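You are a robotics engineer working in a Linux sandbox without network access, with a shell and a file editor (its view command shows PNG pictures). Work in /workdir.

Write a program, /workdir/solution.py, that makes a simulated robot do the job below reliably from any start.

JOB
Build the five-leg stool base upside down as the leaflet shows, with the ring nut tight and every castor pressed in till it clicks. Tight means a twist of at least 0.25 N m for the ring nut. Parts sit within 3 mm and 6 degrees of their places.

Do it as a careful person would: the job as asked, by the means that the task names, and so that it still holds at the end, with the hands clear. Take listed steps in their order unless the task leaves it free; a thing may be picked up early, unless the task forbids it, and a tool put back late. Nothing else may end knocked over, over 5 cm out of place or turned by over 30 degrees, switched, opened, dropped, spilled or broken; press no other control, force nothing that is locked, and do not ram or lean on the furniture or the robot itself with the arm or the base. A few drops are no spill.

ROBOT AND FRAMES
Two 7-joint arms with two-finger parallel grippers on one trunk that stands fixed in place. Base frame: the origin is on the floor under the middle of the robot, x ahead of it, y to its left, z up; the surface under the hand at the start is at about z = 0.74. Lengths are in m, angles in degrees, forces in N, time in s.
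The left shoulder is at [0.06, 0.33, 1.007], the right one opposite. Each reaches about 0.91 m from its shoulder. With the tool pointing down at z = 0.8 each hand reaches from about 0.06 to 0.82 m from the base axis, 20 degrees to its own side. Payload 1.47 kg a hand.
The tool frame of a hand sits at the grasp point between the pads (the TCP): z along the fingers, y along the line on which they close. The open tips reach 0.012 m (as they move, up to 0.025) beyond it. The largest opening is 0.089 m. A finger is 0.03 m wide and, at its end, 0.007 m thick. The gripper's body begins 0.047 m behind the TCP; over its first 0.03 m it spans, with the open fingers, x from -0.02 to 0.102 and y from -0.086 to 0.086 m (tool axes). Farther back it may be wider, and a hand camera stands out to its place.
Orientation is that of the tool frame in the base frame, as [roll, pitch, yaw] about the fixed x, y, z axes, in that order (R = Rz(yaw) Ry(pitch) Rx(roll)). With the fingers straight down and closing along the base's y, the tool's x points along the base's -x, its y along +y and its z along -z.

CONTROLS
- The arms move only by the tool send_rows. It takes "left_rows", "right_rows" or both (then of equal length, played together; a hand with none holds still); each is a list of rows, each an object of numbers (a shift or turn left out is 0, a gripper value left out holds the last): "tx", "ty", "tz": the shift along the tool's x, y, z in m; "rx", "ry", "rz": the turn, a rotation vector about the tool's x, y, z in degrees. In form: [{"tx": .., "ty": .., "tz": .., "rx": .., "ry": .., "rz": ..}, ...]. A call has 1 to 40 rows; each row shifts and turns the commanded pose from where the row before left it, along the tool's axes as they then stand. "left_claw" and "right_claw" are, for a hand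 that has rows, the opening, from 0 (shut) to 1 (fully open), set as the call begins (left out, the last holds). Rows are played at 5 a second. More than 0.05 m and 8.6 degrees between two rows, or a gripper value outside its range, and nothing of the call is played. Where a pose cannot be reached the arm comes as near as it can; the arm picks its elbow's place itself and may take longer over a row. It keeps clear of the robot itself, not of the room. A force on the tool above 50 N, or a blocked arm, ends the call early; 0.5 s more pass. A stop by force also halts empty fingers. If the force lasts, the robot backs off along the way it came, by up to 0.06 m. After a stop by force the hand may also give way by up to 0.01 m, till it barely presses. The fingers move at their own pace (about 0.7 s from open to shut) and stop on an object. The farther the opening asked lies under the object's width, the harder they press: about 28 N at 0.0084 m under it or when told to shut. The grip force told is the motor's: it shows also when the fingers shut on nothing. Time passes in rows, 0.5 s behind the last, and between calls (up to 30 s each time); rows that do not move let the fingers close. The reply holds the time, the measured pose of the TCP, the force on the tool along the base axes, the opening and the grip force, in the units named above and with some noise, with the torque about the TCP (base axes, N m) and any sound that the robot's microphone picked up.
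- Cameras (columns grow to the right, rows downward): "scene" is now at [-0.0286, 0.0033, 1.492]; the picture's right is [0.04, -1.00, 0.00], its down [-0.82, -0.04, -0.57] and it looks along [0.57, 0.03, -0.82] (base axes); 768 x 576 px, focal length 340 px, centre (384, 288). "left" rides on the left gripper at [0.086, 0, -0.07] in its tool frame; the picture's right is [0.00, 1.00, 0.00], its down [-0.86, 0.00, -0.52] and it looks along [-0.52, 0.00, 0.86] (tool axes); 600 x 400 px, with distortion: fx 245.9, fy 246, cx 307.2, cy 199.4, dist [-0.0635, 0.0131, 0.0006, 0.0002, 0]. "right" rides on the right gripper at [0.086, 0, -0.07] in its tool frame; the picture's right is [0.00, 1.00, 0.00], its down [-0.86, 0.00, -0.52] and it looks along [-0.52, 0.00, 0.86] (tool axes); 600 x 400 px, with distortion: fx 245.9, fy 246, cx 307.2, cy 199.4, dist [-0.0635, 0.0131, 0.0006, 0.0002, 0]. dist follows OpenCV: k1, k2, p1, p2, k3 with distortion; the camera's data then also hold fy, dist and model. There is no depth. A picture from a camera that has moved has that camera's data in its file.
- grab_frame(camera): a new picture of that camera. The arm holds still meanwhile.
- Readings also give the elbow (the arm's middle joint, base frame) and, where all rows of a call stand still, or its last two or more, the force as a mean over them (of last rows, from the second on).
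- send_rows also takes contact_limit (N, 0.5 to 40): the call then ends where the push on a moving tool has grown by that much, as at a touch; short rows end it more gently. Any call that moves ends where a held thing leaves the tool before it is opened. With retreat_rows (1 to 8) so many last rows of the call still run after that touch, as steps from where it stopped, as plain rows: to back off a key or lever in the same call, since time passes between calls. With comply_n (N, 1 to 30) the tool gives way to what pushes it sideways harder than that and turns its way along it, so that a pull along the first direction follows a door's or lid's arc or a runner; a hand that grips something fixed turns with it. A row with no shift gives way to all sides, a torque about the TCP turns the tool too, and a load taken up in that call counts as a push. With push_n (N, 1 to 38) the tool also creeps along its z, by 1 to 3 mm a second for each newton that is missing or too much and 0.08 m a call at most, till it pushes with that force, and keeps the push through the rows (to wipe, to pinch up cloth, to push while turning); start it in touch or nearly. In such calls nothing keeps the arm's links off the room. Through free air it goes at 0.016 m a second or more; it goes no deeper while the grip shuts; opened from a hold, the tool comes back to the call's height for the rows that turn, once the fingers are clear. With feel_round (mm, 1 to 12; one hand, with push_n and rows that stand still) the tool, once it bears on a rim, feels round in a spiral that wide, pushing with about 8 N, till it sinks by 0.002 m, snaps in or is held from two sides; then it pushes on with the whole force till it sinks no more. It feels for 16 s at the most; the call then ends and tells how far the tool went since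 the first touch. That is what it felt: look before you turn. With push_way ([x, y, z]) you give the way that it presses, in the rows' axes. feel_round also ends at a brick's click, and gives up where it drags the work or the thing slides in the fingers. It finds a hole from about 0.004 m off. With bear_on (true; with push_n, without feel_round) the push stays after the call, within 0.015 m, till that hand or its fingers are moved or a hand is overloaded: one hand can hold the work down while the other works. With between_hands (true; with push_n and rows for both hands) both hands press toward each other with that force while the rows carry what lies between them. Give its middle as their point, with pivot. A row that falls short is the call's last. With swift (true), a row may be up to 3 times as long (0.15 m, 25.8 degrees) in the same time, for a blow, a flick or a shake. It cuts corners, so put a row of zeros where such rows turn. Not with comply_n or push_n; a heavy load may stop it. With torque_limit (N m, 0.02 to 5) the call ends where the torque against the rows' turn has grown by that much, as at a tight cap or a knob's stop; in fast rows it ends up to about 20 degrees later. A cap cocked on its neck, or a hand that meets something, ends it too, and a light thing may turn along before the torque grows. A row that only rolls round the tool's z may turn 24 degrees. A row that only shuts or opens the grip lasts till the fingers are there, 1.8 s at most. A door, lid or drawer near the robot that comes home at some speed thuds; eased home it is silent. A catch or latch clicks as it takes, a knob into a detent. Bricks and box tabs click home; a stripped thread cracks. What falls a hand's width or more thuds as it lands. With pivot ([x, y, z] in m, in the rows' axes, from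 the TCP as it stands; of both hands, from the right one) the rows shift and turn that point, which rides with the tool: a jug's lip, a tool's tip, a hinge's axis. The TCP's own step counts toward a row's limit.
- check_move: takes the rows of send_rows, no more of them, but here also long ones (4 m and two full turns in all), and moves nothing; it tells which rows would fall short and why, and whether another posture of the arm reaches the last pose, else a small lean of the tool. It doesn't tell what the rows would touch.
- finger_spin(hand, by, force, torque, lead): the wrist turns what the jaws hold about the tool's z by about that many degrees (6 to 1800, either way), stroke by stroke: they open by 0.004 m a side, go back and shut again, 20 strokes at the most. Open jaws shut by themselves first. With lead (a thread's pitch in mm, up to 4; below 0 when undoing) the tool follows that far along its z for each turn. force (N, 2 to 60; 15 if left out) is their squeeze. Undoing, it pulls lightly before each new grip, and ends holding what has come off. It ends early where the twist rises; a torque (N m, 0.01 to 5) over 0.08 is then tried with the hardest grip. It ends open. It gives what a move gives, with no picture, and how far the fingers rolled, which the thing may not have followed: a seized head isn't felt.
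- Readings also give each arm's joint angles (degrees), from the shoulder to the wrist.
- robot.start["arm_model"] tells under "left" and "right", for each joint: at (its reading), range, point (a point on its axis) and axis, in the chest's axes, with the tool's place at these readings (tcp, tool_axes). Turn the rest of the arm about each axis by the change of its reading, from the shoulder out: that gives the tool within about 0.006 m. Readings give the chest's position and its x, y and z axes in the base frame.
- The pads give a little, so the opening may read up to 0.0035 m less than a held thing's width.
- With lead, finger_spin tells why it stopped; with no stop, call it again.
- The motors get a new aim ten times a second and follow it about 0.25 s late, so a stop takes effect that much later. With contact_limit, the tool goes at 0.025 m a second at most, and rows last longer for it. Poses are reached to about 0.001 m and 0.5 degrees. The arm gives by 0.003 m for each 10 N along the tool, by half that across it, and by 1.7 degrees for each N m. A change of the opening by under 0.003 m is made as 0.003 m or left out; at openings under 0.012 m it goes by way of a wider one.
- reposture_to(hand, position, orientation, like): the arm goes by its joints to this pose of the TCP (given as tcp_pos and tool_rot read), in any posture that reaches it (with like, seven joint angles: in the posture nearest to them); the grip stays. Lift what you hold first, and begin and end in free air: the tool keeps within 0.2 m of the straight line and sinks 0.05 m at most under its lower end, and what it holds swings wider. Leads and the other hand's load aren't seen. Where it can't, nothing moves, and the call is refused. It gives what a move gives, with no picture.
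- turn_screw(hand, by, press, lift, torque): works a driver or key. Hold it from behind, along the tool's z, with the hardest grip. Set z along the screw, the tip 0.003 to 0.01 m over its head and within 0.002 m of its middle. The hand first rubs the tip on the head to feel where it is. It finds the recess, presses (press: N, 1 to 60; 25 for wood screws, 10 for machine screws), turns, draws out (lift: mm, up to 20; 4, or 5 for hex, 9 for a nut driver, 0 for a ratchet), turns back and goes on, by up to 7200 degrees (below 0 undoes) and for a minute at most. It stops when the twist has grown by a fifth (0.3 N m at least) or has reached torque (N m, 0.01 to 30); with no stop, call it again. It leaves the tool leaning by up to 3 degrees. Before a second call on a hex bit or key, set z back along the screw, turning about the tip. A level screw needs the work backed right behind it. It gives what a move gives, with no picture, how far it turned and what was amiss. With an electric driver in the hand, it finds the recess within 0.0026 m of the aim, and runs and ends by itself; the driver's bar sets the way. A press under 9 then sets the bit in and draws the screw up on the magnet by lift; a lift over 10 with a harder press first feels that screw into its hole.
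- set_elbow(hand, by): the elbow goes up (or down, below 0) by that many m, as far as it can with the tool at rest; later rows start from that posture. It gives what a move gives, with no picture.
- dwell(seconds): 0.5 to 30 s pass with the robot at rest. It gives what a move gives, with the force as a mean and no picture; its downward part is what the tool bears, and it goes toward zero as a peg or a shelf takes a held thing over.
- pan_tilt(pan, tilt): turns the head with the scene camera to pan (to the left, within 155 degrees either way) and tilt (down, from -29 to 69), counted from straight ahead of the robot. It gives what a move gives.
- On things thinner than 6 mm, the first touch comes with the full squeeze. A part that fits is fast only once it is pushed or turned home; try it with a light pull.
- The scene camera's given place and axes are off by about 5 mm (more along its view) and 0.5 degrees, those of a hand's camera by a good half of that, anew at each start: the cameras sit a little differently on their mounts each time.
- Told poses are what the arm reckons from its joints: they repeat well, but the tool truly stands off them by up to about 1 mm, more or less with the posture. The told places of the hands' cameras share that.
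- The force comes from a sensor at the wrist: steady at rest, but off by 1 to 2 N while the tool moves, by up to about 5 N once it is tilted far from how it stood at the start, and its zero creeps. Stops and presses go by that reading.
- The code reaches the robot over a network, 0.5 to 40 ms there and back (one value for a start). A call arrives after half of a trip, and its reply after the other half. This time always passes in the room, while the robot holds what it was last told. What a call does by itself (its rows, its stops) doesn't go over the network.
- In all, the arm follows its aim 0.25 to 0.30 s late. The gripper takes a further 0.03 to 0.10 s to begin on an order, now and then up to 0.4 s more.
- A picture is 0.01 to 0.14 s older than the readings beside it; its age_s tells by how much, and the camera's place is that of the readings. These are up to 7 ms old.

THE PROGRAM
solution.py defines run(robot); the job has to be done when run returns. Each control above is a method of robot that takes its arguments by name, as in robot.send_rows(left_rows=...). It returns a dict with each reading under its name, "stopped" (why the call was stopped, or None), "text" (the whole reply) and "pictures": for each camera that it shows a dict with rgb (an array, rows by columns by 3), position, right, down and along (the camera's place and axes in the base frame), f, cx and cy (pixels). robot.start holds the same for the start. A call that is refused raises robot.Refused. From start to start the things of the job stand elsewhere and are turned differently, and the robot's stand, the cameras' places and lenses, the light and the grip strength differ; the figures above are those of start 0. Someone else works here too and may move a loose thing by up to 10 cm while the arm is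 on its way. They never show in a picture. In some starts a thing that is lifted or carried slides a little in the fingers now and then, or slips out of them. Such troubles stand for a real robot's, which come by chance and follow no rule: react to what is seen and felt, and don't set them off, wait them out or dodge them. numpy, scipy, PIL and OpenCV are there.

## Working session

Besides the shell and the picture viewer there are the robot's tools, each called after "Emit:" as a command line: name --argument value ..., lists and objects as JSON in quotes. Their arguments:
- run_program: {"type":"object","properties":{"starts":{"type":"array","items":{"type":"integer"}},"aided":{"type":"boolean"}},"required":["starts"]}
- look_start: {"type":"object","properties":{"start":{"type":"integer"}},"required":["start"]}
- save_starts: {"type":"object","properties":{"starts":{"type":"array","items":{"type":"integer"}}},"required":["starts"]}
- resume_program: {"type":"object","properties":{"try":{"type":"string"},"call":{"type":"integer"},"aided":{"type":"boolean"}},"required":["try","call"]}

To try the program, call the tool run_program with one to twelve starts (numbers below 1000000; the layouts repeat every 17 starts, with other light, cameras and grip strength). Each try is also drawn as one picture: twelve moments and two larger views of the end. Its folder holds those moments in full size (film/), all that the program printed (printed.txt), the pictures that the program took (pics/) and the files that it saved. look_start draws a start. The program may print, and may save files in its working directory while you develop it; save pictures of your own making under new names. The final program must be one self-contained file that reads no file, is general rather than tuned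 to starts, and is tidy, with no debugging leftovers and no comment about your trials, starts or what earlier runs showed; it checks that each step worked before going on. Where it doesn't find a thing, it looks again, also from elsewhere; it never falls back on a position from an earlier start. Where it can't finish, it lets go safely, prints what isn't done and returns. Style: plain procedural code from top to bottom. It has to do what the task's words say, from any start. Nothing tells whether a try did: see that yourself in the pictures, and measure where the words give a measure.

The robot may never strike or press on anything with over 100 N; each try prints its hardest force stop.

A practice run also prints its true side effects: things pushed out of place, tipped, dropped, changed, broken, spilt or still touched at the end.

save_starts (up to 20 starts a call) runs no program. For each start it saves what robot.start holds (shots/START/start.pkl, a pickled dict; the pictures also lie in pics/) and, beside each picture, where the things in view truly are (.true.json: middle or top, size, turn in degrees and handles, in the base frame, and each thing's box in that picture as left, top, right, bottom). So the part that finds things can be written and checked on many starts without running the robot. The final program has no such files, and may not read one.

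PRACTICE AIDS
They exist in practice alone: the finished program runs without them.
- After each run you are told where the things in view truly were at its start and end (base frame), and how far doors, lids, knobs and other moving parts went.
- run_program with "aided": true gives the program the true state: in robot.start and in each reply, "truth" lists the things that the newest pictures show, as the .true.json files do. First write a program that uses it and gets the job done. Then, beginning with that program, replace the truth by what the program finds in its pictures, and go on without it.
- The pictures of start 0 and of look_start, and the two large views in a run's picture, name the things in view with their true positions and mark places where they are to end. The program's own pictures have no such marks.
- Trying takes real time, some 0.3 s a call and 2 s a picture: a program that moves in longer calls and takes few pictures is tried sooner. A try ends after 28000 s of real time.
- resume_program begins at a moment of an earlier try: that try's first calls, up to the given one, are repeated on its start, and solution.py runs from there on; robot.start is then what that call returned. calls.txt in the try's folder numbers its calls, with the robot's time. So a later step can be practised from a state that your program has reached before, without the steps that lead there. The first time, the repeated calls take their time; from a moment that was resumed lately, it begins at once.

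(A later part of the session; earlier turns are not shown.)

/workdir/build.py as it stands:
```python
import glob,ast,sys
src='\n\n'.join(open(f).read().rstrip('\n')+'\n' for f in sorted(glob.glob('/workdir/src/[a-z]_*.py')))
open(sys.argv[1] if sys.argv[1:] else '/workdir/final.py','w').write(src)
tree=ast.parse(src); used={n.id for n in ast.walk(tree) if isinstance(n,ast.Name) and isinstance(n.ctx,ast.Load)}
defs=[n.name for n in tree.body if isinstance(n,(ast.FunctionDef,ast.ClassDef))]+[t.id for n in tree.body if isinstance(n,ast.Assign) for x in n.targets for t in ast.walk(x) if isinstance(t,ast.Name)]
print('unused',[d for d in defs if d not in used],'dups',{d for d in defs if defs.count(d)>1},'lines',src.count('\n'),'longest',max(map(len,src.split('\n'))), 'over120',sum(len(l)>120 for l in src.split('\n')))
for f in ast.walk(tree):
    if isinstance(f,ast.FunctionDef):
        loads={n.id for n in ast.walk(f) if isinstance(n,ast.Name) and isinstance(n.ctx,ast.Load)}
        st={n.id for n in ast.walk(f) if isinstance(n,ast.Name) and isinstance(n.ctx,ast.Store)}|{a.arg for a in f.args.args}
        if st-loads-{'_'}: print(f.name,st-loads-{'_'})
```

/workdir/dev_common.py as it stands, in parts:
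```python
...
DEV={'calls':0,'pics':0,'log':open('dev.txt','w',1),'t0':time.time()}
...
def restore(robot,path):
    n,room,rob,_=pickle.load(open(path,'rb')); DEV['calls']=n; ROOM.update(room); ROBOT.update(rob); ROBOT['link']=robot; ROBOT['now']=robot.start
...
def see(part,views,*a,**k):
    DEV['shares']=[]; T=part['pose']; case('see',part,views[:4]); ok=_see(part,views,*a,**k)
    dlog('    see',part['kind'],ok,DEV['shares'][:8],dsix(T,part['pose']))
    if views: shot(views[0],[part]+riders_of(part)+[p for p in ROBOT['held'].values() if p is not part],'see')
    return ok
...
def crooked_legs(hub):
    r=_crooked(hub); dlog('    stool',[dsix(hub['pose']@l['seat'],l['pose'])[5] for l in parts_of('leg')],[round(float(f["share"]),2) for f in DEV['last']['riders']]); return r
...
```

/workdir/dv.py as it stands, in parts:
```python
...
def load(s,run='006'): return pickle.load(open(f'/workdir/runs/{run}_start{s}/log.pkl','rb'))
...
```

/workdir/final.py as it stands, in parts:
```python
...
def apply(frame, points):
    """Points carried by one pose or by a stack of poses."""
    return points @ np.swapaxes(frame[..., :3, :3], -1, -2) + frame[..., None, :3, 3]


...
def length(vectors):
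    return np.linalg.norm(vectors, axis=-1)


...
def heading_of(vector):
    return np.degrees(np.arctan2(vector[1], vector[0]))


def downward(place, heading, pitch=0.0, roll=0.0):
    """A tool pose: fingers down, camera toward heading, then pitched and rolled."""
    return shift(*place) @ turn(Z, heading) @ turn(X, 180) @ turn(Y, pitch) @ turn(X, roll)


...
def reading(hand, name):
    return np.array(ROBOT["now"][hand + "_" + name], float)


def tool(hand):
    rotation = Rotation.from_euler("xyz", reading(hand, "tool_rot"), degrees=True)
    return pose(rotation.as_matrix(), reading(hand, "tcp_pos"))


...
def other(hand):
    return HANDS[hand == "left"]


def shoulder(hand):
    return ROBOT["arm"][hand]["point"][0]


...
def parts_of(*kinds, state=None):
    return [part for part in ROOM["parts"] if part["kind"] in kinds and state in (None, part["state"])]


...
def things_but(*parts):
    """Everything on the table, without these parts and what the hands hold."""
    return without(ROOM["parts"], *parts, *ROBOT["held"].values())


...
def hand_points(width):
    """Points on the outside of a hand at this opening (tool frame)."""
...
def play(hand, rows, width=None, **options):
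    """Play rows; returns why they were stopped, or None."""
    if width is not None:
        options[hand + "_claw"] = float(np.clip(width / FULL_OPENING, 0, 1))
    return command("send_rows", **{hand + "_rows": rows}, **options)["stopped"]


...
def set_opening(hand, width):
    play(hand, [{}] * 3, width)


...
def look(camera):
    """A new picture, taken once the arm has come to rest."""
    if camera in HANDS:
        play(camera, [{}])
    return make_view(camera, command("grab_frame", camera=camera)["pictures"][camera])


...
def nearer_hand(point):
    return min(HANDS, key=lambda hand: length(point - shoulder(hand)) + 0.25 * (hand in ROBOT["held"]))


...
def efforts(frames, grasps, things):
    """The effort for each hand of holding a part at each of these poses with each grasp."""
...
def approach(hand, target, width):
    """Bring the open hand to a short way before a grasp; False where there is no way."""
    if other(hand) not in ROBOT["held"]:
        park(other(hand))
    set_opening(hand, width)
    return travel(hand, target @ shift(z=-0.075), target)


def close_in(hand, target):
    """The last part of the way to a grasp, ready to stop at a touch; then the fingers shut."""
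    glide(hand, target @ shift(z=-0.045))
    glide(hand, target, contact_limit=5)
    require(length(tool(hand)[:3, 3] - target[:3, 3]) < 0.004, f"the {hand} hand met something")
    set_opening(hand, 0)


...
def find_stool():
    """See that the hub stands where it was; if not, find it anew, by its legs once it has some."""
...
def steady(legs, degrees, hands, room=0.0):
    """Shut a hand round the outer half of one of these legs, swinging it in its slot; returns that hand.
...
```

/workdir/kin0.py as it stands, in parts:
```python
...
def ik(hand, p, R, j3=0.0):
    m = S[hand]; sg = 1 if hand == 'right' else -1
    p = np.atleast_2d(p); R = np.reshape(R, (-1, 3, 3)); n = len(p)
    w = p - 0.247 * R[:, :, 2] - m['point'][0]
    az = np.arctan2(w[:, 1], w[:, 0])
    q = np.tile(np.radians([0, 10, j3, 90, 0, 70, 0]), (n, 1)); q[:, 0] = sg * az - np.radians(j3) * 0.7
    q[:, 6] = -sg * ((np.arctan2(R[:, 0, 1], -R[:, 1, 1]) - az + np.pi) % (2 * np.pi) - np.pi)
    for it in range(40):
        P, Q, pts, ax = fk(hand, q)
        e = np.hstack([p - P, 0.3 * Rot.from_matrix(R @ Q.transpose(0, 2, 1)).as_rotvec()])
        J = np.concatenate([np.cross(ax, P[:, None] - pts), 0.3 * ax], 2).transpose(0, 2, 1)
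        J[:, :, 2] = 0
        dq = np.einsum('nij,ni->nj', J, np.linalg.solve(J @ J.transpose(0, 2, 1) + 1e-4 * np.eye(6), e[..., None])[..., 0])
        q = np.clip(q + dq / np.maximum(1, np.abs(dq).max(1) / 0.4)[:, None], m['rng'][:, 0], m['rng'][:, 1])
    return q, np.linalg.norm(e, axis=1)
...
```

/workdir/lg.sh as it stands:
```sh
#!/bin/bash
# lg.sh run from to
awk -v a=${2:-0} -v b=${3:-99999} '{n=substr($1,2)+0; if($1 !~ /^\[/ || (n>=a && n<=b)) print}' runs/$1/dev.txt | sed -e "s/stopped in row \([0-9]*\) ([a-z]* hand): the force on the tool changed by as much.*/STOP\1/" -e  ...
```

View /tmp/ends.png

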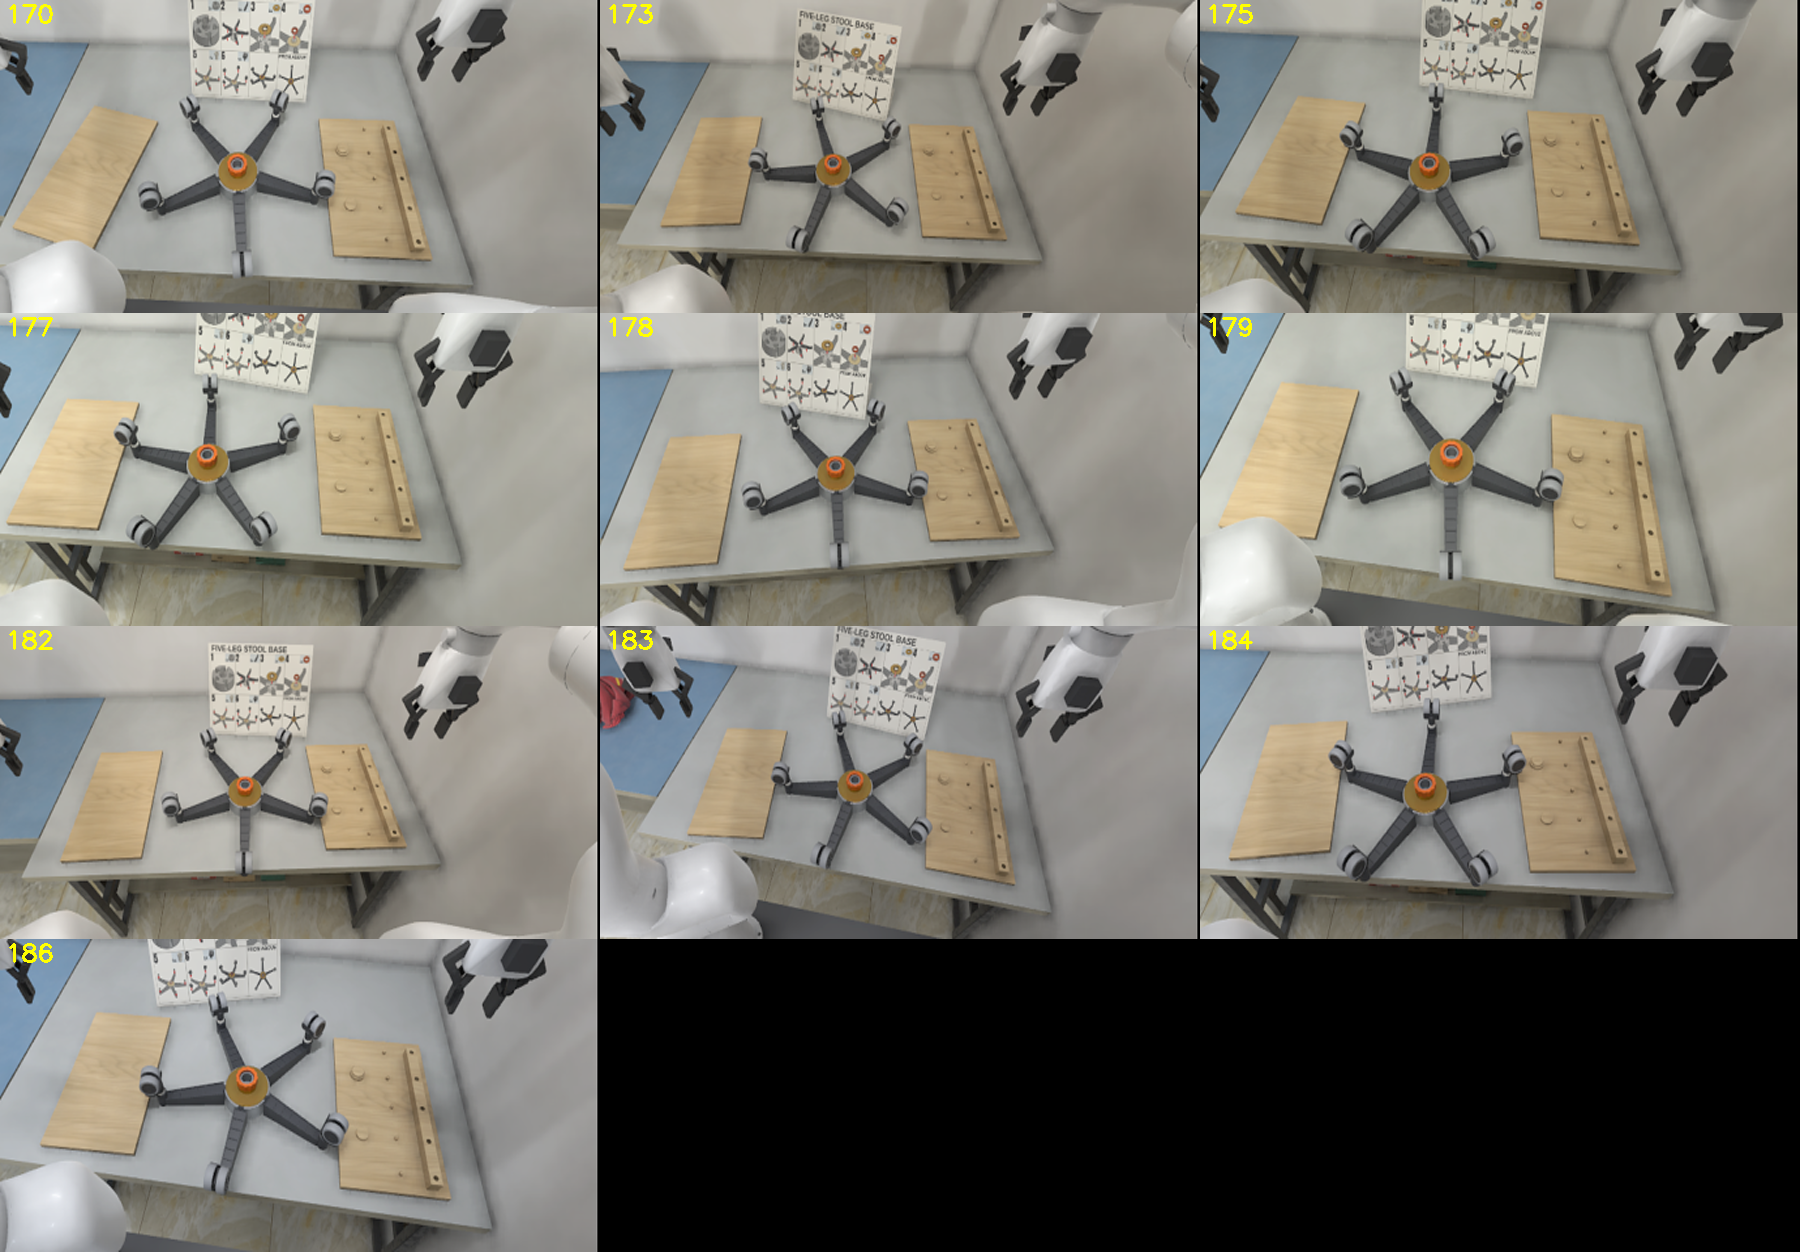

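```bash
cd /workdir; for s in 170 173 175 177 178 182 184; do echo == $s; grep -n "FAILED" runs/028_start$s/dev.txt | cut -c1-120; done
```

```text
== 170
159:[331 t519] FAILED fit_insert the insert was not gripped well
== 173
197:[434 t677] FAILED fit_insert the insert was not gripped well
350:[712 t1113] FAILED fit_castor the castor has slid in the fingers
== 175
84:[179 t270] FAILED fit_leg the leg is not where it was
== 177
352:[724 t1125] FAILED fit_castor the right arm was stopped on its way
== 178
75:[162 t229] FAILED fit_leg the leg is not where it was
== 182
87:[182 t271] FAILED fit_leg the left hand met something
296:[623 t986] FAILED fit_castor the castor did not come up with the hand
309:[658 t1053] FAILED fit_castor the castor was not gripped well
362:[810 t1300] FAILED fit_castor the right arm was stopped on its way
== 184
95:[202 t303] FAILED fit_leg the left hand met something
```

```bash
cd /workdir; cp -r src src_028; ./lg.sh 028_start170 325 360 170; echo; ./lg.sh 028_start173 428 460 170; echo;  ./lg.sh 028_start182 176 215 170; echo; ./lg.sh 028_start184 195 232 170; echo; ./lg.sh 028_start182 600 860 170
```

```text
328 see insert True [.74] [-.5 .1 0 0 0 0]
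330 right {cl: 5} F [.1 -.6 -.8] w 34.8 z 796.1 Tz .0 
331 FAILED fit_insert the insert was not gripped well
331 RECOVER insert
332 dwell right {seconds: 1} F [.1 -.4 -.8] w .0 z 796.1 Tz -.01 
334 FIND_STOOL
344 see hub True [.65] [0 -.2 -.1 0 0 -.1]
344 HUNT insert
356 fit insert 3 .09 [.2 .1 1] 
356 found insert .51 [-67.3 46 7.4 23.3 78.5 -28.9] False
356 FIT_INSERT insert
356 grip right insert [382.3 -321.2 759.4] [-1 0 .2] fetch cost 3.3 lean 0 w 36
360 see insert True [.66] [0 .1 1.4 1.6 2.2 -.7]

431 see insert True [.64] [-2.1 .8 0 0 0 0]
433 left {cl: 5} F [-.1 -.5 -.2] w 33.8 z 786.9 Tz .03 
434 FAILED fit_insert the insert was not gripped well
434 RECOVER insert
435 dwell right {seconds: 1} F [.5 .5 .1] w 36.7 z 1120.3 Tz .0 
437 FIND_STOOL
446 see hub True [.62] [0 .1 -.1 0 0 0]
446 HUNT insert
449 POSTURE off by 10 left [43.1 3.4 0 128.5 6.7 47.3 -84.3] [33.1 3.4 10 128.7 6.2 47.1 -83.9]
457 fit insert 3 .01 [0 0 1] 
457 found insert .63 [37 -41.5 0 0 0 -60] True
457 FIT_INSERT insert
457 grip right insert [428.9 -19.9 740] [0 0 1] fit cost .0 lean 0 w 23

180 see leg True [.63] [-2.5 -1.5 3.2 .7 1 .3]
182 left {cl: 5} F [-.3 -.6 -.6] w 82.3 z 804.8 Tz -.02 STOP2
182 FAILED fit_leg the left hand met something
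182 RECOVER leg
183 dwell right {seconds: 1} F [0 -.2 -.1] w 88.8 z 1120.1 Tz .0 
185 FIND_STOOL
194 see hub True [.64] [.3 -1 -.1 0 0 0]
194 HUNT leg
203 fit leg 3 .56 [-.1 -.2 1] 
203 found leg .56 [-.4 -.2 -1.3 .9 -4 3.6] None
203 FIT_LEG leg
203 grip left leg [805 577.9 756.9] [-.1 -.2 1] fetch cost 6.0 lean 25 w 44
207 see leg True [.61] [.4 -1.1 -1.1 -.6 .4 -.2]
209 left {cl: 5} F [-.2 .2 -.4] w 54.0 z 795.5 Tz .0 
210 gripped True w 42.8
214 put [448 59 740] [0 0 1] lean 35 cost 4.1 

196 see leg True [.41 .41 .41 .41 .41 .41 .41] [.4 1.9 0 0 0 -1.3]
196 grip left leg [437.9 569.3 752] [0 0 1] fit cost .0 lean 0 w 34
198 POSTURE off by 10 left [-23.1 3.7 0 130 0 46.3 95.6] [-12.7 3.7 -10.4 130 .8 46.3 95]
200 see leg True [.38 .38 .39 .37 .38 .38 .38] [.3 0 0 0 0 .1]
202 left {cl: 5} F [-.6 -.1 1] w 46.4 z 817.5 Tz .02 STOP2
202 FAILED fit_leg the left hand met something
202 RECOVER leg
203 dwell right {seconds: 1} F [-.1 0 .3] w 88.8 z 1120.2 Tz .01 
205 FIND_STOOL
214 see hub True [.64] [0 .8 -.1 0 0 -.1]
214 HUNT leg
224 fit leg 3 .34 [0 0 1] True
224 found leg .64 [-40.2 -30.4 -.1 0 0 14.4] True
224 FIT_LEG leg
224 grip left leg [398 538.9 751.9] [0 0 1] fit cost .0 lean 0 w 34
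228 see leg True [.67] [-.3 -.2 0 0 0 0]
230 left {cl: 5} F [-.3 .4 .3] w 46.0 z 793.3 Tz .0 
231 gripped True w 34.4

600 HUNT castor
603 POSTURE off by 9 left [28.6 .7 0 130.5 6.6 48.1 -84.2] [19.9 .6 8.6 130.4 6.5 48.2 -84.3]
614 fit castor 4 .51 [-.8 0 .6] 
614 found castor .51 [1.9 -.8 -.8 2.8 .3 -.2] None
614 grip left castor [449.9 171.1 743.2] [-.8 0 .6] fit cost .5 lean 22 w 48
618 see castor True [.46] [.2 .2 1.5 0 -.4 .5]
620 left {cl: 5} F [-.3 .1 -.4] w 59.9 z 780.9 Tz -.07 
621 gripped True w 47.9
623 left {} F [-.5 0 -.4] w 17.9 z 850.8 Tz -.07 stopped in row 3 (left hand): the held thing left the tool; the commanded pose is now the measured one
623 FAILED fit_castor the castor did not come up with the hand
623 RECOVER castor
624 dwell right {seconds: 1} F [-.2 0 .2] w 61.9 z 1120.3 Tz -.01 
626 FIND_STOOL
636 see hub True [.6] [-.2 0 .1 0 0 0]
636 HUNT castor
639 POSTURE off by 12 left [28.6 -.1 0 129.1 6.4 50.3 -83.9] [16.4 0 12.2 129 6.6 50.5 -84.2]
650 fit castor 4 .08 [-.1 -.5 .8] 
650 found castor .52 [55.7 -4.4 -51.8 1.8 90.1 -4.1] False
650 FIT_CASTOR castor
650 grip right castor [505.3 167.5 762.8] [0 -1 0] fetch cost 4.0 lean 30 w 48
655 see castor True [.66] [-2.5 1.8 1.2 .3 0 1.1]
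657 right {cl: 5} F [.5 -.3 0] w 58.0 z 774.9 Tz -.02 
658 FAILED fit_castor the castor was not gripped well
658 RECOVER castor
659 dwell right {seconds: 1} F [.7 -.4 0] w 19.9 z 774.4 Tz -.03 
661 FIND_STOOL
670 see hub True [.59] [0 -.1 .1 0 0 -.1]
670 HUNT castor
684 fit castor 4 .53 [0 -1 0] 
684 found castor .53 [-11.6 -23.1 -.8 .2 .4 19.5] None
684 LOOK_AGAIN
685 POSTURE off by 8 left [-14.1 3.3 0 107.6 0 69.1 -14.1] [-6.2 3.4 -8.2 107.5 .5 69.2 -14.4]
697 POSTURE off by 15 left [12.3 -1.8 0 120 8.8 43 -23.2] [-2.5 -1.9 14.7 120.1 9.6 43 -23.9]
723 FIT_CASTOR castor
723 grip left castor [491.2 146.1 763.2] [0 -1 0] fetch cost 3.1 lean 18 w 72
727 see castor True [.54] [.2 .2 .9 -.1 -.3 0]
729 left {cl: 5} F [-.4 .2 -.4] w 82.0 z 772.5 Tz -.05 
730 gripped True w 69.7
733 put [409 161.6 764] [0 -1 0] lean 19 cost 11.5 
735 held castor [.53] .53 [-.1 .9 -.9 -.2 .4 -.4] w 69.7
737 left {cl: 3} F [-.5 0 -.1] w 69.7 z 771.8 Tz -.04 STOP14
739 HUNT castor
746 POSTURE off by 9 left [28.2 1 0 130.8 -6.7 47.5 84.3] [19.4 1 8.9 130.6 -7.1 47.8 84.8]
751 fit castor 4 .5 [0 -1 0] 
751 found castor .5 [.6 .7 -.6 -.5 .2 -.4] None
751 grip right castor [409.7 162.2 763.4] [0 -1 0] carry cost 1.0 lean 45 w 54
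756 see castor True [.69] [-1.6 .9 1.8 .1 -.1 .6]
758 right {cl: 5} F [-1 .6 -.1] w 66.9 z 772.2 Tz .01 
759 gripped True w 54.3
762 line_up leg [366.5 7.1 764.4] lean 45 cost 4.4
764 held castor [.65] .65 [-1.8 -2.4 -1.8 .2 -.7 -.5] w 54.3
764 see leg True [.6] [3 0 0 0 0 -.1]
767 held castor [.66] .66 [-1.9 -2.2 -1.5 .1 -.9 -.5] w 54.3
767 see leg True [.6] [.1 -.1 0 0 0 .1]
767 offset [-.3 .1 60]
769 right {cl: 5 cn: 2} F [.3 -.8 .7] w 54.3 z 829.7 Tz -.09 STOP11
769 lowered [-.9 -.2 1.8]
773 SWIVEL castor
773 grip left castor [369.7 6.9 765.9] [0 0 1] fit cost .2 lean 15 w 48
778 see castor True [.49] [2.9 -2.3 0 0 0 .2]
780 left {cl: 5} F [-.6 .2 -.3] w 60.5 z 836.3 Tz .0 
781 gripped True w 47.9
782 press [2.9 -2.4 1.5] turn [0 0 -.1]
783 left {} F [-4.1 3.3 15.9] w 47.9 z 836.1 Tz .04 
784 left {} F [-5.1 4.1 19.8] w 47.9 z 835.1 Tz .06 heard: snap
787 FIT_CASTOR castor
787 HUNT castor
800 fit castor 4 .54 [-.2 0 1] 
800 found castor .54 [.6 .4 1 -.5 -.2 .1] None
800 grip right castor [714.7 -446.5 755.4] [-.2 0 1] fit cost .5 lean 20 w 48
804 see castor True [.54] [-.4 .1 -.1 -.3 .3 0]
806 right {cl: 5} F [.2 -.4 -.6] w 60.5 z 821.2 Tz -.02 
807 gripped True w 47.9
810 reposture_to right {} F [-1.4 -1 -1.1] w .0 z 872.6 Tz .0 stopped (right hand): the held thing left the tool; the commanded pose is now the measured one
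810 POSTURE off by 146 right [37.7 15.6 0 119.1 -17.6 58.5 138.7] [.2 34.2 5.3 84.4 -4.7 67.3 -7.4]
810 FAILED fit_castor the right arm was stopped on its way
810 RECOVER castor
811 dwell right {seconds: 1} F [-.1 -.1 -.3] w .0 z 874.4 Tz -.01 
813 FIND_STOOL
822 see hub True [.62] [.1 -.1 .1 0 0 .1]
822 HUNT castor
839 fit castor 4 .05 [-.5 0 .9] 
839 found castor .54 [-178.5 -105.6 -14.1 -48.6 145.3 1.6] False
839 FIT_CASTOR castor
839 HUNT castor
851 fit castor 4 .54 [.8 0 -.6] 
851 found castor .54 [.4 .2 1 -.6 1.2 0] None
851 grip right castor [514.3 -384.9 802.5] [.8 0 -.6] carry cost 1.0 lean 10 w 48
855 see castor True [.53] [0 0 -.4 -.2 0 .1]
857 right {cl: 5} F [-.1 .1 .2] w 59.9 z 785.5 Tz .0 
858 gripped True w 47.9
```

```bash
cd /workdir && ls runs/028_start179/ck_* | tail -3; tail -2 runs/028_start179/calls.txt; python - <<'E'
import pickle,glob
d=pickle.load(open(glob.glob('/workdir/shots/*/start.pkl')[0],'rb')); print([k for k in d]); 
import json; print(open(glob.glob('/workdir/shots/0/pics/*scene.true.json')[0]).read()[:900])
E
cat > exp5.py <<'E'
SRC='/workdir/src'
exec(open('/workdir/dev_common.py').read())
def run(robot):
    restore(robot, sorted(glob.glob('/workdir/runs/028_start179/ck_*'))[-1])
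    hub, nut = parts_of("hub")[0], parts_of("nut")[0]
    find_stool(); crooked_legs(hub)
    def told():
        look('scene'); t={x['name']:x for x in DEV['truth']}
        return [(n, {k:v for k,v in t[n].items() if 'turn' in k or k=='middle'}) for n in ('ring nut','slotted hub') if n in t]
    print(told())
    hand = nearer_hand(nut["pose"][:3, 3])
    legs = [leg for leg in parts_of("leg") if leg["pose"][1, 0] * ROBOT["arm"][hand]["side"] > 0.2]
    for p in parts_of('castor','insert'): p['ghost']=True
    helper = steady(legs, 2.2, [other(hand)], 0.125)
    depth = GRASPS["nut"][0]["pose"][2, 3]
    heading = heading_of(hub["pose"][:3, 3] - shoulder(hand)) + 60
    start = lambda rise: downward((*hub["pose"][:2, 3], nut["pose"][2, 3] + depth + rise), heading)
    set_opening(hand, 0.07); go(hand, start(0.06), start(0)); close_in(hand, start(0))
    h0=heading_of(tool(hand)[:3,0])
    for k in range(22):
        play(hand, [{"rz": 0.5}] + [{}] * 4)
        tz=reading(hand,'wrist_torque')[2]
        print(k, round(heading_of(tool(hand)[:3,0])-h0,2), tz, told())
        if tz>1.0: break
E
cp exp5.py solution.py
```

```text
runs/028_start179/ck_0553fit_castor.pkl
runs/028_start179/ck_0593fit_castor.pkl
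runs/028_start179/ck_0670straighten_legs.pkl
708 1065.8 s reposture_to
709 1066.6 s reposture_to
['stopped', 'text', 't', 'left_tcp_pos', 'left_tool_rot', 'left_contact_force', 'left_wrist_torque', 'left_gripper_width', 'left_finger_force', 'left_joint angles', 'left_elbow', 'right_tcp_pos', 'right_tool_rot', 'right_contact_force', 'right_wrist_torque', 'right_gripper_width', 'right_finger_force', 'right_joint angles', 'right_elbow', 'chest position', 'chest axes', 'head pan, tilt', 'pictures', 'arm_model']
{"time_s": 0.0, "things": [{"name": "slotted hub", "centre": [0.444, 0.114, 0.777], "size": [0.124, 0.124, 0.075], "yaw": 144.0, "tilt": 0, "foot_top_z": [0.74, 0.815], "box": [324, 270, 374, 320]}, {"name": "locking plate", "centre": [0.575, -0.272, 0.768], "size": [0.114, 0.114, 0.016], "yaw": -90.0, "tilt": 0, "foot_top_z": [0.76, 0.776], "box": [472, 244, 515, 278]}, {"name": "base leg", "centre": [0.319, 0.511, 0.775], "size": [0.215, 0.036, 0.046], "yaw": 80.0, "tilt": 0, "foot_top_z": [0.752, 0.797], "box": [140, 313, 222, 346]}, {"name": "socket insert", "centre": [0.332, -0.368, 0.767], "size": [0.023, 0.023, 0.031], "yaw": -10.0, "tilt": 0, "foot_top_z": [0.752, 0.783], "box": [543, 334, 557, 347]}, {"name": "base leg", "centre": [0.405, 0.54, 0.775], "size": [0.215, 0.036, 0.046], "yaw": 77.0, "tilt": 0, "foot_top_z": [0.752, 0.797], "box": [136, 281, 221, 316]}, {"name": "soc
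```

```bash
cd /workdir && sed -i "s/{k:v for k,v in t\[n\].items() if 'turn' in k or k=='middle'}/t[n]['yaw'], t[n]['centre'][2]/" exp5.py && cp exp5.py solution.py && grep -n "yaw" solution.py
```

```text
9:        return [(n, t[n]['yaw'], t[n]['centre'][2]) for n in ('ring nut','slotted hub') if n in t]
```

Emit:
resume_program --try "028_start179" --call 709 --aided true

```text
start 179: the program crashed; ended at 1092 s after 22 calls; force stops 0; side effects: none; picture: runs/029_start179/film.png
truly, at the start (base frame, m): slotted hub middle [0.558, 0.021, 0.777], turned 157.0 degrees; locking plate middle [0.544, -0.275, 0.768], turned -91.0 degrees; base leg middle [0.28, 0.503, 0.775], turned 116.0 degrees; socket insert middle [0.285, -0.357, 0.767], turned -91.0 degrees; base leg middle [0.382, 0.498, 0.775], turned 91.0 degrees; socket insert middle [0.369, -0.358, 0.767], turned -91.0 degrees; base leg middle [0.348, 0.353, 0.763], turned 1.0 degrees; socket insert middle [0.453, -0.36, 0.767], turned -91.0 degrees; base leg middle [0.521, 0.516, 0.775], turned 107.0 degrees; socket insert middle [0.554, -0.365, 0.767], turned 163.0 degrees; base leg middle [0.692, 0.323, 0.756], turned -3.0 degrees; socket insert middle [0.664, -0.239, 0.767], turned 96.0 degrees; ring nut middle [0.324, -0.261, 0.761], turned -24.0 degrees; grey castor middle [0.288, -0.427, 0.796], turned -1.0 degrees; grey castor middle [0.372, -0.428, 0.796], turned -1.0 degrees; grey castor middle [0.456, -0.43, 0.796], turned -1.0 degrees
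truly, at the end (base frame, m): slotted hub middle [0.464, 0.06, 0.777], turned -120.0 degrees; locking plate middle [0.465, 0.06, 0.794], turned -53.0 degrees; base leg middle [0.323, 0.045, 0.763], turned -173.0 degrees; socket insert middle [0.415, -0.169, 0.771], turned -118.0 degrees; base leg middle [0.571, 0.155, 0.763], turned 42.0 degrees; socket insert middle [0.231, 0.034, 0.771], turned -71.0 degrees; base leg middle [0.406, 0.19, 0.763], turned 114.0 degrees; socket insert middle [0.368, 0.275, 0.771], turned -126.0 degrees; base leg middle [0.435, -0.078, 0.763], turned -102.0 degrees; socket insert middle [0.64, 0.217, 0.771], turned -5.0 degrees; base leg middle [0.588, -0.011, 0.763], turned -29.0 degrees; ring nut middle [0.464, 0.06, 0.811], turned -145.0 degrees; grey castor middle [0.683, -0.065, 0.805], turned -29.0 degrees; grey castor middle [0.361, 0.29, 0.805], turned 114.0 degrees; grey castor middle [0.652, 0.228, 0.805], turned 42.0 degrees; grey castor middle [0.214, 0.032, 0.805], turned -173.0 degrees
[('ring nut', -145.0, 0.811), ('slotted hub', -120.0, 0.777)]
Traceback (most recent call last):
  File "solution.py", line 14, in run
    helper = steady(legs, 2.2, [other(hand)], 0.125)
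  File "<string>", line 93, in g
  File "/workdir/src/j_job.py", line 250, in steady
    raise Failed("a leg cannot be held")
<run_path>.Failed: a leg cannot be held
```

```bash
cd /workdir && python - <<'E'
s=open('exp5.py').read()
s=s.replace('''    helper = steady(legs, 2.2, [other(hand)], 0.125)
''','''    helper = other(hand)
    cs = parts_of('castor')
    cost = efforts([c['pose'] for c in cs], PRESSING, things_but(*cs))[HANDS.index(helper)]
    for k,c in enumerate(cs):
        for j,g in enumerate(PRESSING):
            P=apply(c['pose']@g['pose'],np.vstack([hand_points(.06),[(0,0,-.3)]]))
            if length((P-hub['pose'][:3,3])[:,:2]).min()<0.16 or (c['pose'][1,3]-hub['pose'][1,3])*ROBOT['arm'][hand]['side']<0.08: cost[k,j]=np.inf
    k,j=np.unravel_index(cost.argmin(),cost.shape); print(cost[k,j])
    T=cs[k]['pose']@PRESSING[j]['pose']; print(approach(helper,T,0.06)); see(cs[k],[look(helper)]); close_in(helper,cs[k]['pose']@PRESSING[j]['pose'])
''').replace('range(22)','range(40)')
open('exp5.py','w').write(s)
E
cp exp5.py solution.py
```

```text
(no output)
```

Emit:
resume_program --try "028_start179" --call 709 --aided true

```text
start 179: the program ran to its end; ended at 1182 s after 115 calls; force stops 0; side effects: stool castor4 is still touched; stool nut is still touched; picture: runs/030_start179/film.png
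truly, at the start (base frame, m): slotted hub middle [0.558, 0.021, 0.777], turned 157.0 degrees; locking plate middle [0.544, -0.275, 0.768], turned -91.0 degrees; base leg middle [0.28, 0.503, 0.775], turned 116.0 degrees; socket insert middle [0.285, -0.357, 0.767], turned -91.0 degrees; base leg middle [0.382, 0.498, 0.775], turned 91.0 degrees; socket insert middle [0.369, -0.358, 0.767], turned -91.0 degrees; base leg middle [0.348, 0.353, 0.763], turned 1.0 degrees; socket insert middle [0.453, -0.36, 0.767], turned -91.0 degrees; base leg middle [0.521, 0.516, 0.775], turned 107.0 degrees; socket insert middle [0.554, -0.365, 0.767], turned 163.0 degrees; base leg middle [0.692, 0.323, 0.756], turned -3.0 degrees; socket insert middle [0.664, -0.239, 0.767], turned 96.0 degrees; ring nut middle [0.324, -0.261, 0.761], turned -24.0 degrees; grey castor middle [0.288, -0.427, 0.796], turned -1.0 degrees; grey castor middle [0.372, -0.428, 0.796], turned -1.0 degrees; grey castor middle [0.456, -0.43, 0.796], turned -1.0 degrees
truly, at the end (base frame, m): slotted hub middle [0.465, 0.06, 0.777], turned -122.0 degrees; locking plate middle [0.466, 0.061, 0.794], turned -55.0 degrees; base leg middle [0.324, 0.047, 0.763], turned -174.0 degrees; socket insert middle [0.415, -0.169, 0.772], turned -117.0 degrees; base leg middle [0.572, 0.154, 0.763], turned 42.0 degrees; socket insert middle [0.231, 0.037, 0.771], turned -71.0 degrees; base leg middle [0.409, 0.191, 0.763], turned 114.0 degrees; socket insert middle [0.371, 0.276, 0.771], turned -126.0 degrees; base leg middle [0.434, -0.078, 0.763], turned -102.0 degrees; socket insert middle [0.641, 0.217, 0.771], turned -5.0 degrees; base leg middle [0.587, -0.012, 0.763], turned -30.0 degrees; socket insert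 middle [0.668, -0.058, 0.771], turned -89.0 degrees; ring nut middle [0.465, 0.06, 0.811], turned -152.0 degrees; grey castor middle [0.682, -0.066, 0.805], turned -30.0 degrees; grey castor middle [0.364, 0.291, 0.805], turned 115.0 degrees; grey castor middle [0.653, 0.228, 0.805], turned 42.0 degrees
2.0, 0.777)]
7 -2.6 0.59 [('ring nut', -147.0, 0.811), ('slotted hub', -122.0, 0.777)]
8 -3.1 0.53 [('ring nut', -148.0, 0.811), ('slotted hub', -122.0, 0.777)]
9 -3.5 0.71 [('ring nut', -148.0, 0.811), ('slotted hub', -122.0, 0.777)]
10 -4.2 0.8 [('ring nut', -149.0, 0.811), ('slotted hub', -122.0, 0.777)]
11 -4.6 0.75 [('ring nut', -149.0, 0.811), ('slotted hub', -122.0, 0.777)]
12 -5.0 0.75 [('ring nut', -149.0, 0.811), ('slotted hub', -122.0, 0.777)]
13 -5.7 0.82 [('ring nut', -149.0, 0.811), ('slotted hub', -122.0, 0.777)]
14 -6.2 0.55 [('ring nut', -149.0, 0.811), ('slotted hub', -122.0, 0.777)]
15 -6.7 0.79 [('ring nut', -149.0, 0.811), ('slotted hub', -122.0, 0.777)]
16 -7.1 0.61 [('ring nut', -150.0, 0.811), ('slotted hub', -122.0, 0.777)]
17 -7.6 0.75 [('ring nut', -150.0, 0.811), ('slotted hub', -122.0, 0.777)]
18 -8.1 0.67 [('ring nut', -150.0, 0.811), ('slotted hub', -122.0, 0.777)]
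19 -8.7 0.52 [('ring nut', -150.0, 0.811), ('slotted hub', -122.0, 0.777)]
20 -9.0 0.6 [('ring nut', -150.0, 0.811), ('slotted hub', -122.0, 0.777)]
21 -10.0 0.44 [('ring nut', -150.0, 0.811), ('slotted hub', -122.0, 0.777)]
22 -10.5 0.56 [('ring nut', -151.0, 0.811), ('slotted hub', -122.0, 0.777)]
23 -10.9 0.55 [('ring nut', -151.0, 0.811), ('slotted hub', -122.0, 0.777)]
24 -11.4 0.52 [('ring nut', -151.0, 0.811), ('slotted hub', -122.0, 0.777)]
25 -11.9 0.5 [('ring nut', -151.0, 0.811), ('slotted hub', -122.0, 0.777)]
26 -12.5 0.54 [('ring nut', -151.0, 0.811), ('slotted hub', -122.0, 0.777)]
27 -13.1 0.55 [('ring nut', -151.0, 0.811), ('slotted hub', -122.0, 0.777)]
28 -13.7 0.66 [('ring nut', -151.0, 0.811), ('slotted hub', -122.0, 0.777)]
29 -13.9 0.58 [('ring nut', -151.0, 0.811), ('slotted hub', -122.0, 0.777)]
30 -14.5 0.57 [('ring nut', -151.0, 0.811), ('slotted hub', -122.0, 0.777)]
31 -15.1 0.61 [('ring nut', -151.0, 0.811), ('slotted hub', -122.0, 0.777)]
32 -15.3 0.53 [('ring nut', -152.0, 0.811), ('slotted hub', -122.0, 0.777)]
33 -16.0 0.54 [('ring nut', -152.0, 0.811), ('slotted hub', -122.0, 0.777)]
34 -16.6 0.54 [('ring nut', -152.0, 0.811), ('slotted hub', -122.0, 0.777)]
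35 -16.8 0.53 [('ring nut', -152.0, 0.811), ('slotted hub', -122.0, 0.777)]
36 -17.6 0.47 [('ring nut', -152.0, 0.811), ('slotted hub', -122.0, 0.777)]
37 -18.0 0.4 [('ring nut', -152.0, 0.811), ('slotted hub', -122.0, 0.777)]
38 -18.7 0.38 [('ring nut', -152.0, 0.811), ('slotted hub', -122.0, 0.777)]
39 -19.0 0.34 [('ring nut', -152.0, 0.811), ('slotted hub', -122.0, 0.777)]
```

```bash
cd /workdir && head -12 runs/030_start179/printed.txt; grep -n "Tz\|twist_up" runs/028_start179/dev.txt | sed -n '/push_n/p;/twist/p' | cut -c1-220 | tail -8; cat p1.py | head -5
```

```text
[('ring nut', -145.0, 0.811), ('slotted hub', -120.0, 0.777)]
1.2000186210553447
True
0 -0.1 0.11 [('ring nut', -145.0, 0.811), ('slotted hub', -120.0, 0.777)]
1 -0.8 0.12 [('ring nut', -146.0, 0.811), ('slotted hub', -121.0, 0.778)]
2 -1.2 0.25 [('ring nut', -146.0, 0.811), ('slotted hub', -121.0, 0.777)]
3 -1.3 0.04 [('ring nut', -146.0, 0.811), ('slotted hub', -121.0, 0.778)]
4 -1.8 0.07 [('ring nut', -147.0, 0.811), ('slotted hub', -122.0, 0.778)]
5 -2.1 0.35 [('ring nut', -147.0, 0.811), ('slotted hub', -122.0, 0.777)]
6 -2.2 0.43 [('ring nut', -147.0, 0.811), ('slotted hub', -122.0, 0.777)]
7 -2.6 0.59 [('ring nut', -147.0, 0.811), ('slotted hub', -122.0, 0.777)]
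8 -3.1 0.53 [('ring nut', -148.0, 0.811), ('slotted hub', -122.0, 0.777)]
137:[265 t401]        left {'push_n': 2, 'torque_limit': 0.2} F [-0.1, 1.6, 0.6] w 56.8 z 832.9 Tz -0.01 
138:[269 t417]        left {'push_n': 2, 'torque_limit': 0.2} F [0.9, 0.3, 0.5] w 56.8 z 831.6 Tz 0.01 
139:[273 t434]        left {'push_n': 2, 'torque_limit': 0.2} F [1.5, 0.3, 0.6] w 56.8 z 830.2 Tz 0.0 
140:[277 t450]        left {'push_n': 2, 'torque_limit': 0.2} F [1.3, 0.1, 0.7] w 56.8 z 828.6 Tz 0.03 
141:[281 t463]        left {'push_n': 2, 'torque_limit': 0.2} F [1.1, 0.0, 0.5] w 56.8 z 828.2 Tz -0.25 stopped in row 23 (left hand): the torque grew by the amount asked; the commanded pose is now the measured one
142:[287 t473]     twist_up True [ 0.18 -0.02  0.43] [ 0.2 -1.1 -0.1]
from ed import Ed
with Ed('src/g_motion.py') as e:
    e.sub('def detours(hand, target):','def travel(','''def detours(hand, target, goal):
    """Tool poses and postures to go by: the way's two ends, raised and drawn in, and the resting place."""
    rest, frames = rest_pose(hand), [rest_pose(hand), downward((0.45, shoulder(hand)[1] / 2, 1.05), 0)]
```

```bash
cd /workdir && python build.py && cp final.py solution.py && python -m py_compile solution.py && sed -n 1,125p solution.py; grep -n -i -E "open\(|import |pickle|truth|debug|trial|start [0-9]|run [0-9]|/workdir|TODO" solution.py
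```

```text
unused ['run'] dups set() lines 2441 longest 120 over120 0
"""Build the five-leg stool base upside down: hub, legs, plate, ring nut, socket inserts, castors.

Things are found by fitting solid models to the cameras' pictures. Each part is taken with a planned
grasp, lined up over its seat by the hand's camera, fitted by touch and checked; after a mishap the
hands draw back, the things are found anew and the step is done again.

Poses are 4 x 4 matrices in the base frame; lengths are in metres and angles in degrees unless noted.
"""

import heapq

import cv2
import numpy as np
from scipy import ndimage, optimize
from scipy.spatial.transform import Rotation

HANDS = ("left", "right")
X, Y, Z = np.eye(3)

# What the program knows: the robot's last readings and what it has seen of the room.
ROBOT = {"link": None, "now": None, "arm": {}, "mount": {}, "rest": {}, "held": {}, "heard": ""}
ROOM = {"table": 0.74, "front": None, "wall": None, "leaflet": None, "parts": []}


class Failed(Exception):
    """A step did not work."""


def require(condition, trouble):
    if not condition:
        raise Failed(trouble)


# ---------------------------------------------------------------- poses

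def pose(rotation=None, place=(0, 0, 0)):
    result = np.eye(4)
    if rotation is not None:
        result[:3, :3] = rotation
    result[:3, 3] = place
    return result


def shift(x=0.0, y=0.0, z=0.0):
    return pose(None, (x, y, z))


def turn(axis, degrees):
    return pose(Rotation.from_rotvec(np.radians(degrees) * np.asarray(axis, float)).as_matrix())


def nudge(six):
    """The pose for a shift and a rotation vector (m, rad), or a stack of poses for a stack of them."""
    six = np.asarray(six, float)
    result = np.tile(np.eye(4), (*six.shape[:-1], 1, 1))
    result[..., :3, :3], result[..., :3, 3] = Rotation.from_rotvec(six[..., 3:]).as_matrix(), six[..., :3]
    return result


def inverse(frame):
    return np.linalg.inv(frame)


def apply(frame, points):
    """Points carried by one pose or by a stack of poses."""
    return points @ np.swapaxes(frame[..., :3, :3], -1, -2) + frame[..., None, :3, 3]


def unit(vectors):
    return vectors / np.maximum(np.linalg.norm(vectors, axis=-1, keepdims=True), 1e-12)


def length(vectors):
    return np.linalg.norm(vectors, axis=-1)


def angle_between(a, b):
    return np.degrees(np.arccos(np.clip(np.sum(unit(a) * unit(b), -1), -1, 1)))


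def turn_between(a, b):
    """Degrees between the orientations of two poses."""
    return np.degrees(Rotation.from_matrix(a[:3, :3].T @ b[:3, :3]).magnitude())


def heading_of(vector):
    return np.degrees(np.arctan2(vector[1], vector[0]))


def downward(place, heading, pitch=0.0, roll=0.0):
    """A tool pose: fingers down, camera toward heading, then pitched and rolled."""
    return shift(*place) @ turn(Z, heading) @ turn(X, 180) @ turn(Y, pitch) @ turn(X, roll)


# ---------------------------------------------------------------- the arms

FULL_OPENING = 0.0889


def command(name, **arguments):
    """Call the robot and keep its readings and what it heard."""
    try:
        reply = getattr(ROBOT["link"], name)(**arguments)
    except ROBOT["link"].Refused as reason:
        raise Failed(f"the robot turned down a move ({reason})") from reason
    ROBOT["heard"] += "".join(line for line in reply["text"].splitlines() if line.startswith("heard"))
    if "left_tcp_pos" in reply:
        ROBOT["now"] = reply
    return reply


def clicked():
    """Whether a castor was heard to snap in, and not to pop out again."""
    return ROBOT["heard"].rfind("snap") > ROBOT["heard"].rfind("pop")


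def reading(hand, name):
    return np.array(ROBOT["now"][hand + "_" + name], float)


def tool(hand):
    rotation = Rotation.from_euler("xyz", reading(hand, "tool_rot"), degrees=True)
    return pose(rotation.as_matrix(), reading(hand, "tcp_pos"))


10:import heapq
12:import cv2
13:import numpy as np
14:from scipy import ndimage, optimize
15:from scipy.spatial.transform import Rotation
672:        trials = np.array([place(values + 1e-5 * change) for change in np.eye(len(values))])
680:            rates.append(((pixels(view, apply(trials[:, k], points)) - spots) * normals).sum(2).T / 1e-5)
1073:            trial = refit({"kind": kind, "pose": frame}, views, (3, 3, rise, 0.05, 0.05, 2), (5, 3, 2.5), things)
1074:            if trial["share"] > 0.88 * fit["share"] and not sunk(kind, trial["pose"], things):
1075:                return {**trial, "firm": True}
1677:        trial = fitted(start)
1678:        if trial["share"] > slid["share"] and (loosely or not stem_hidden(view, trial)):
1679:            slid = trial
```

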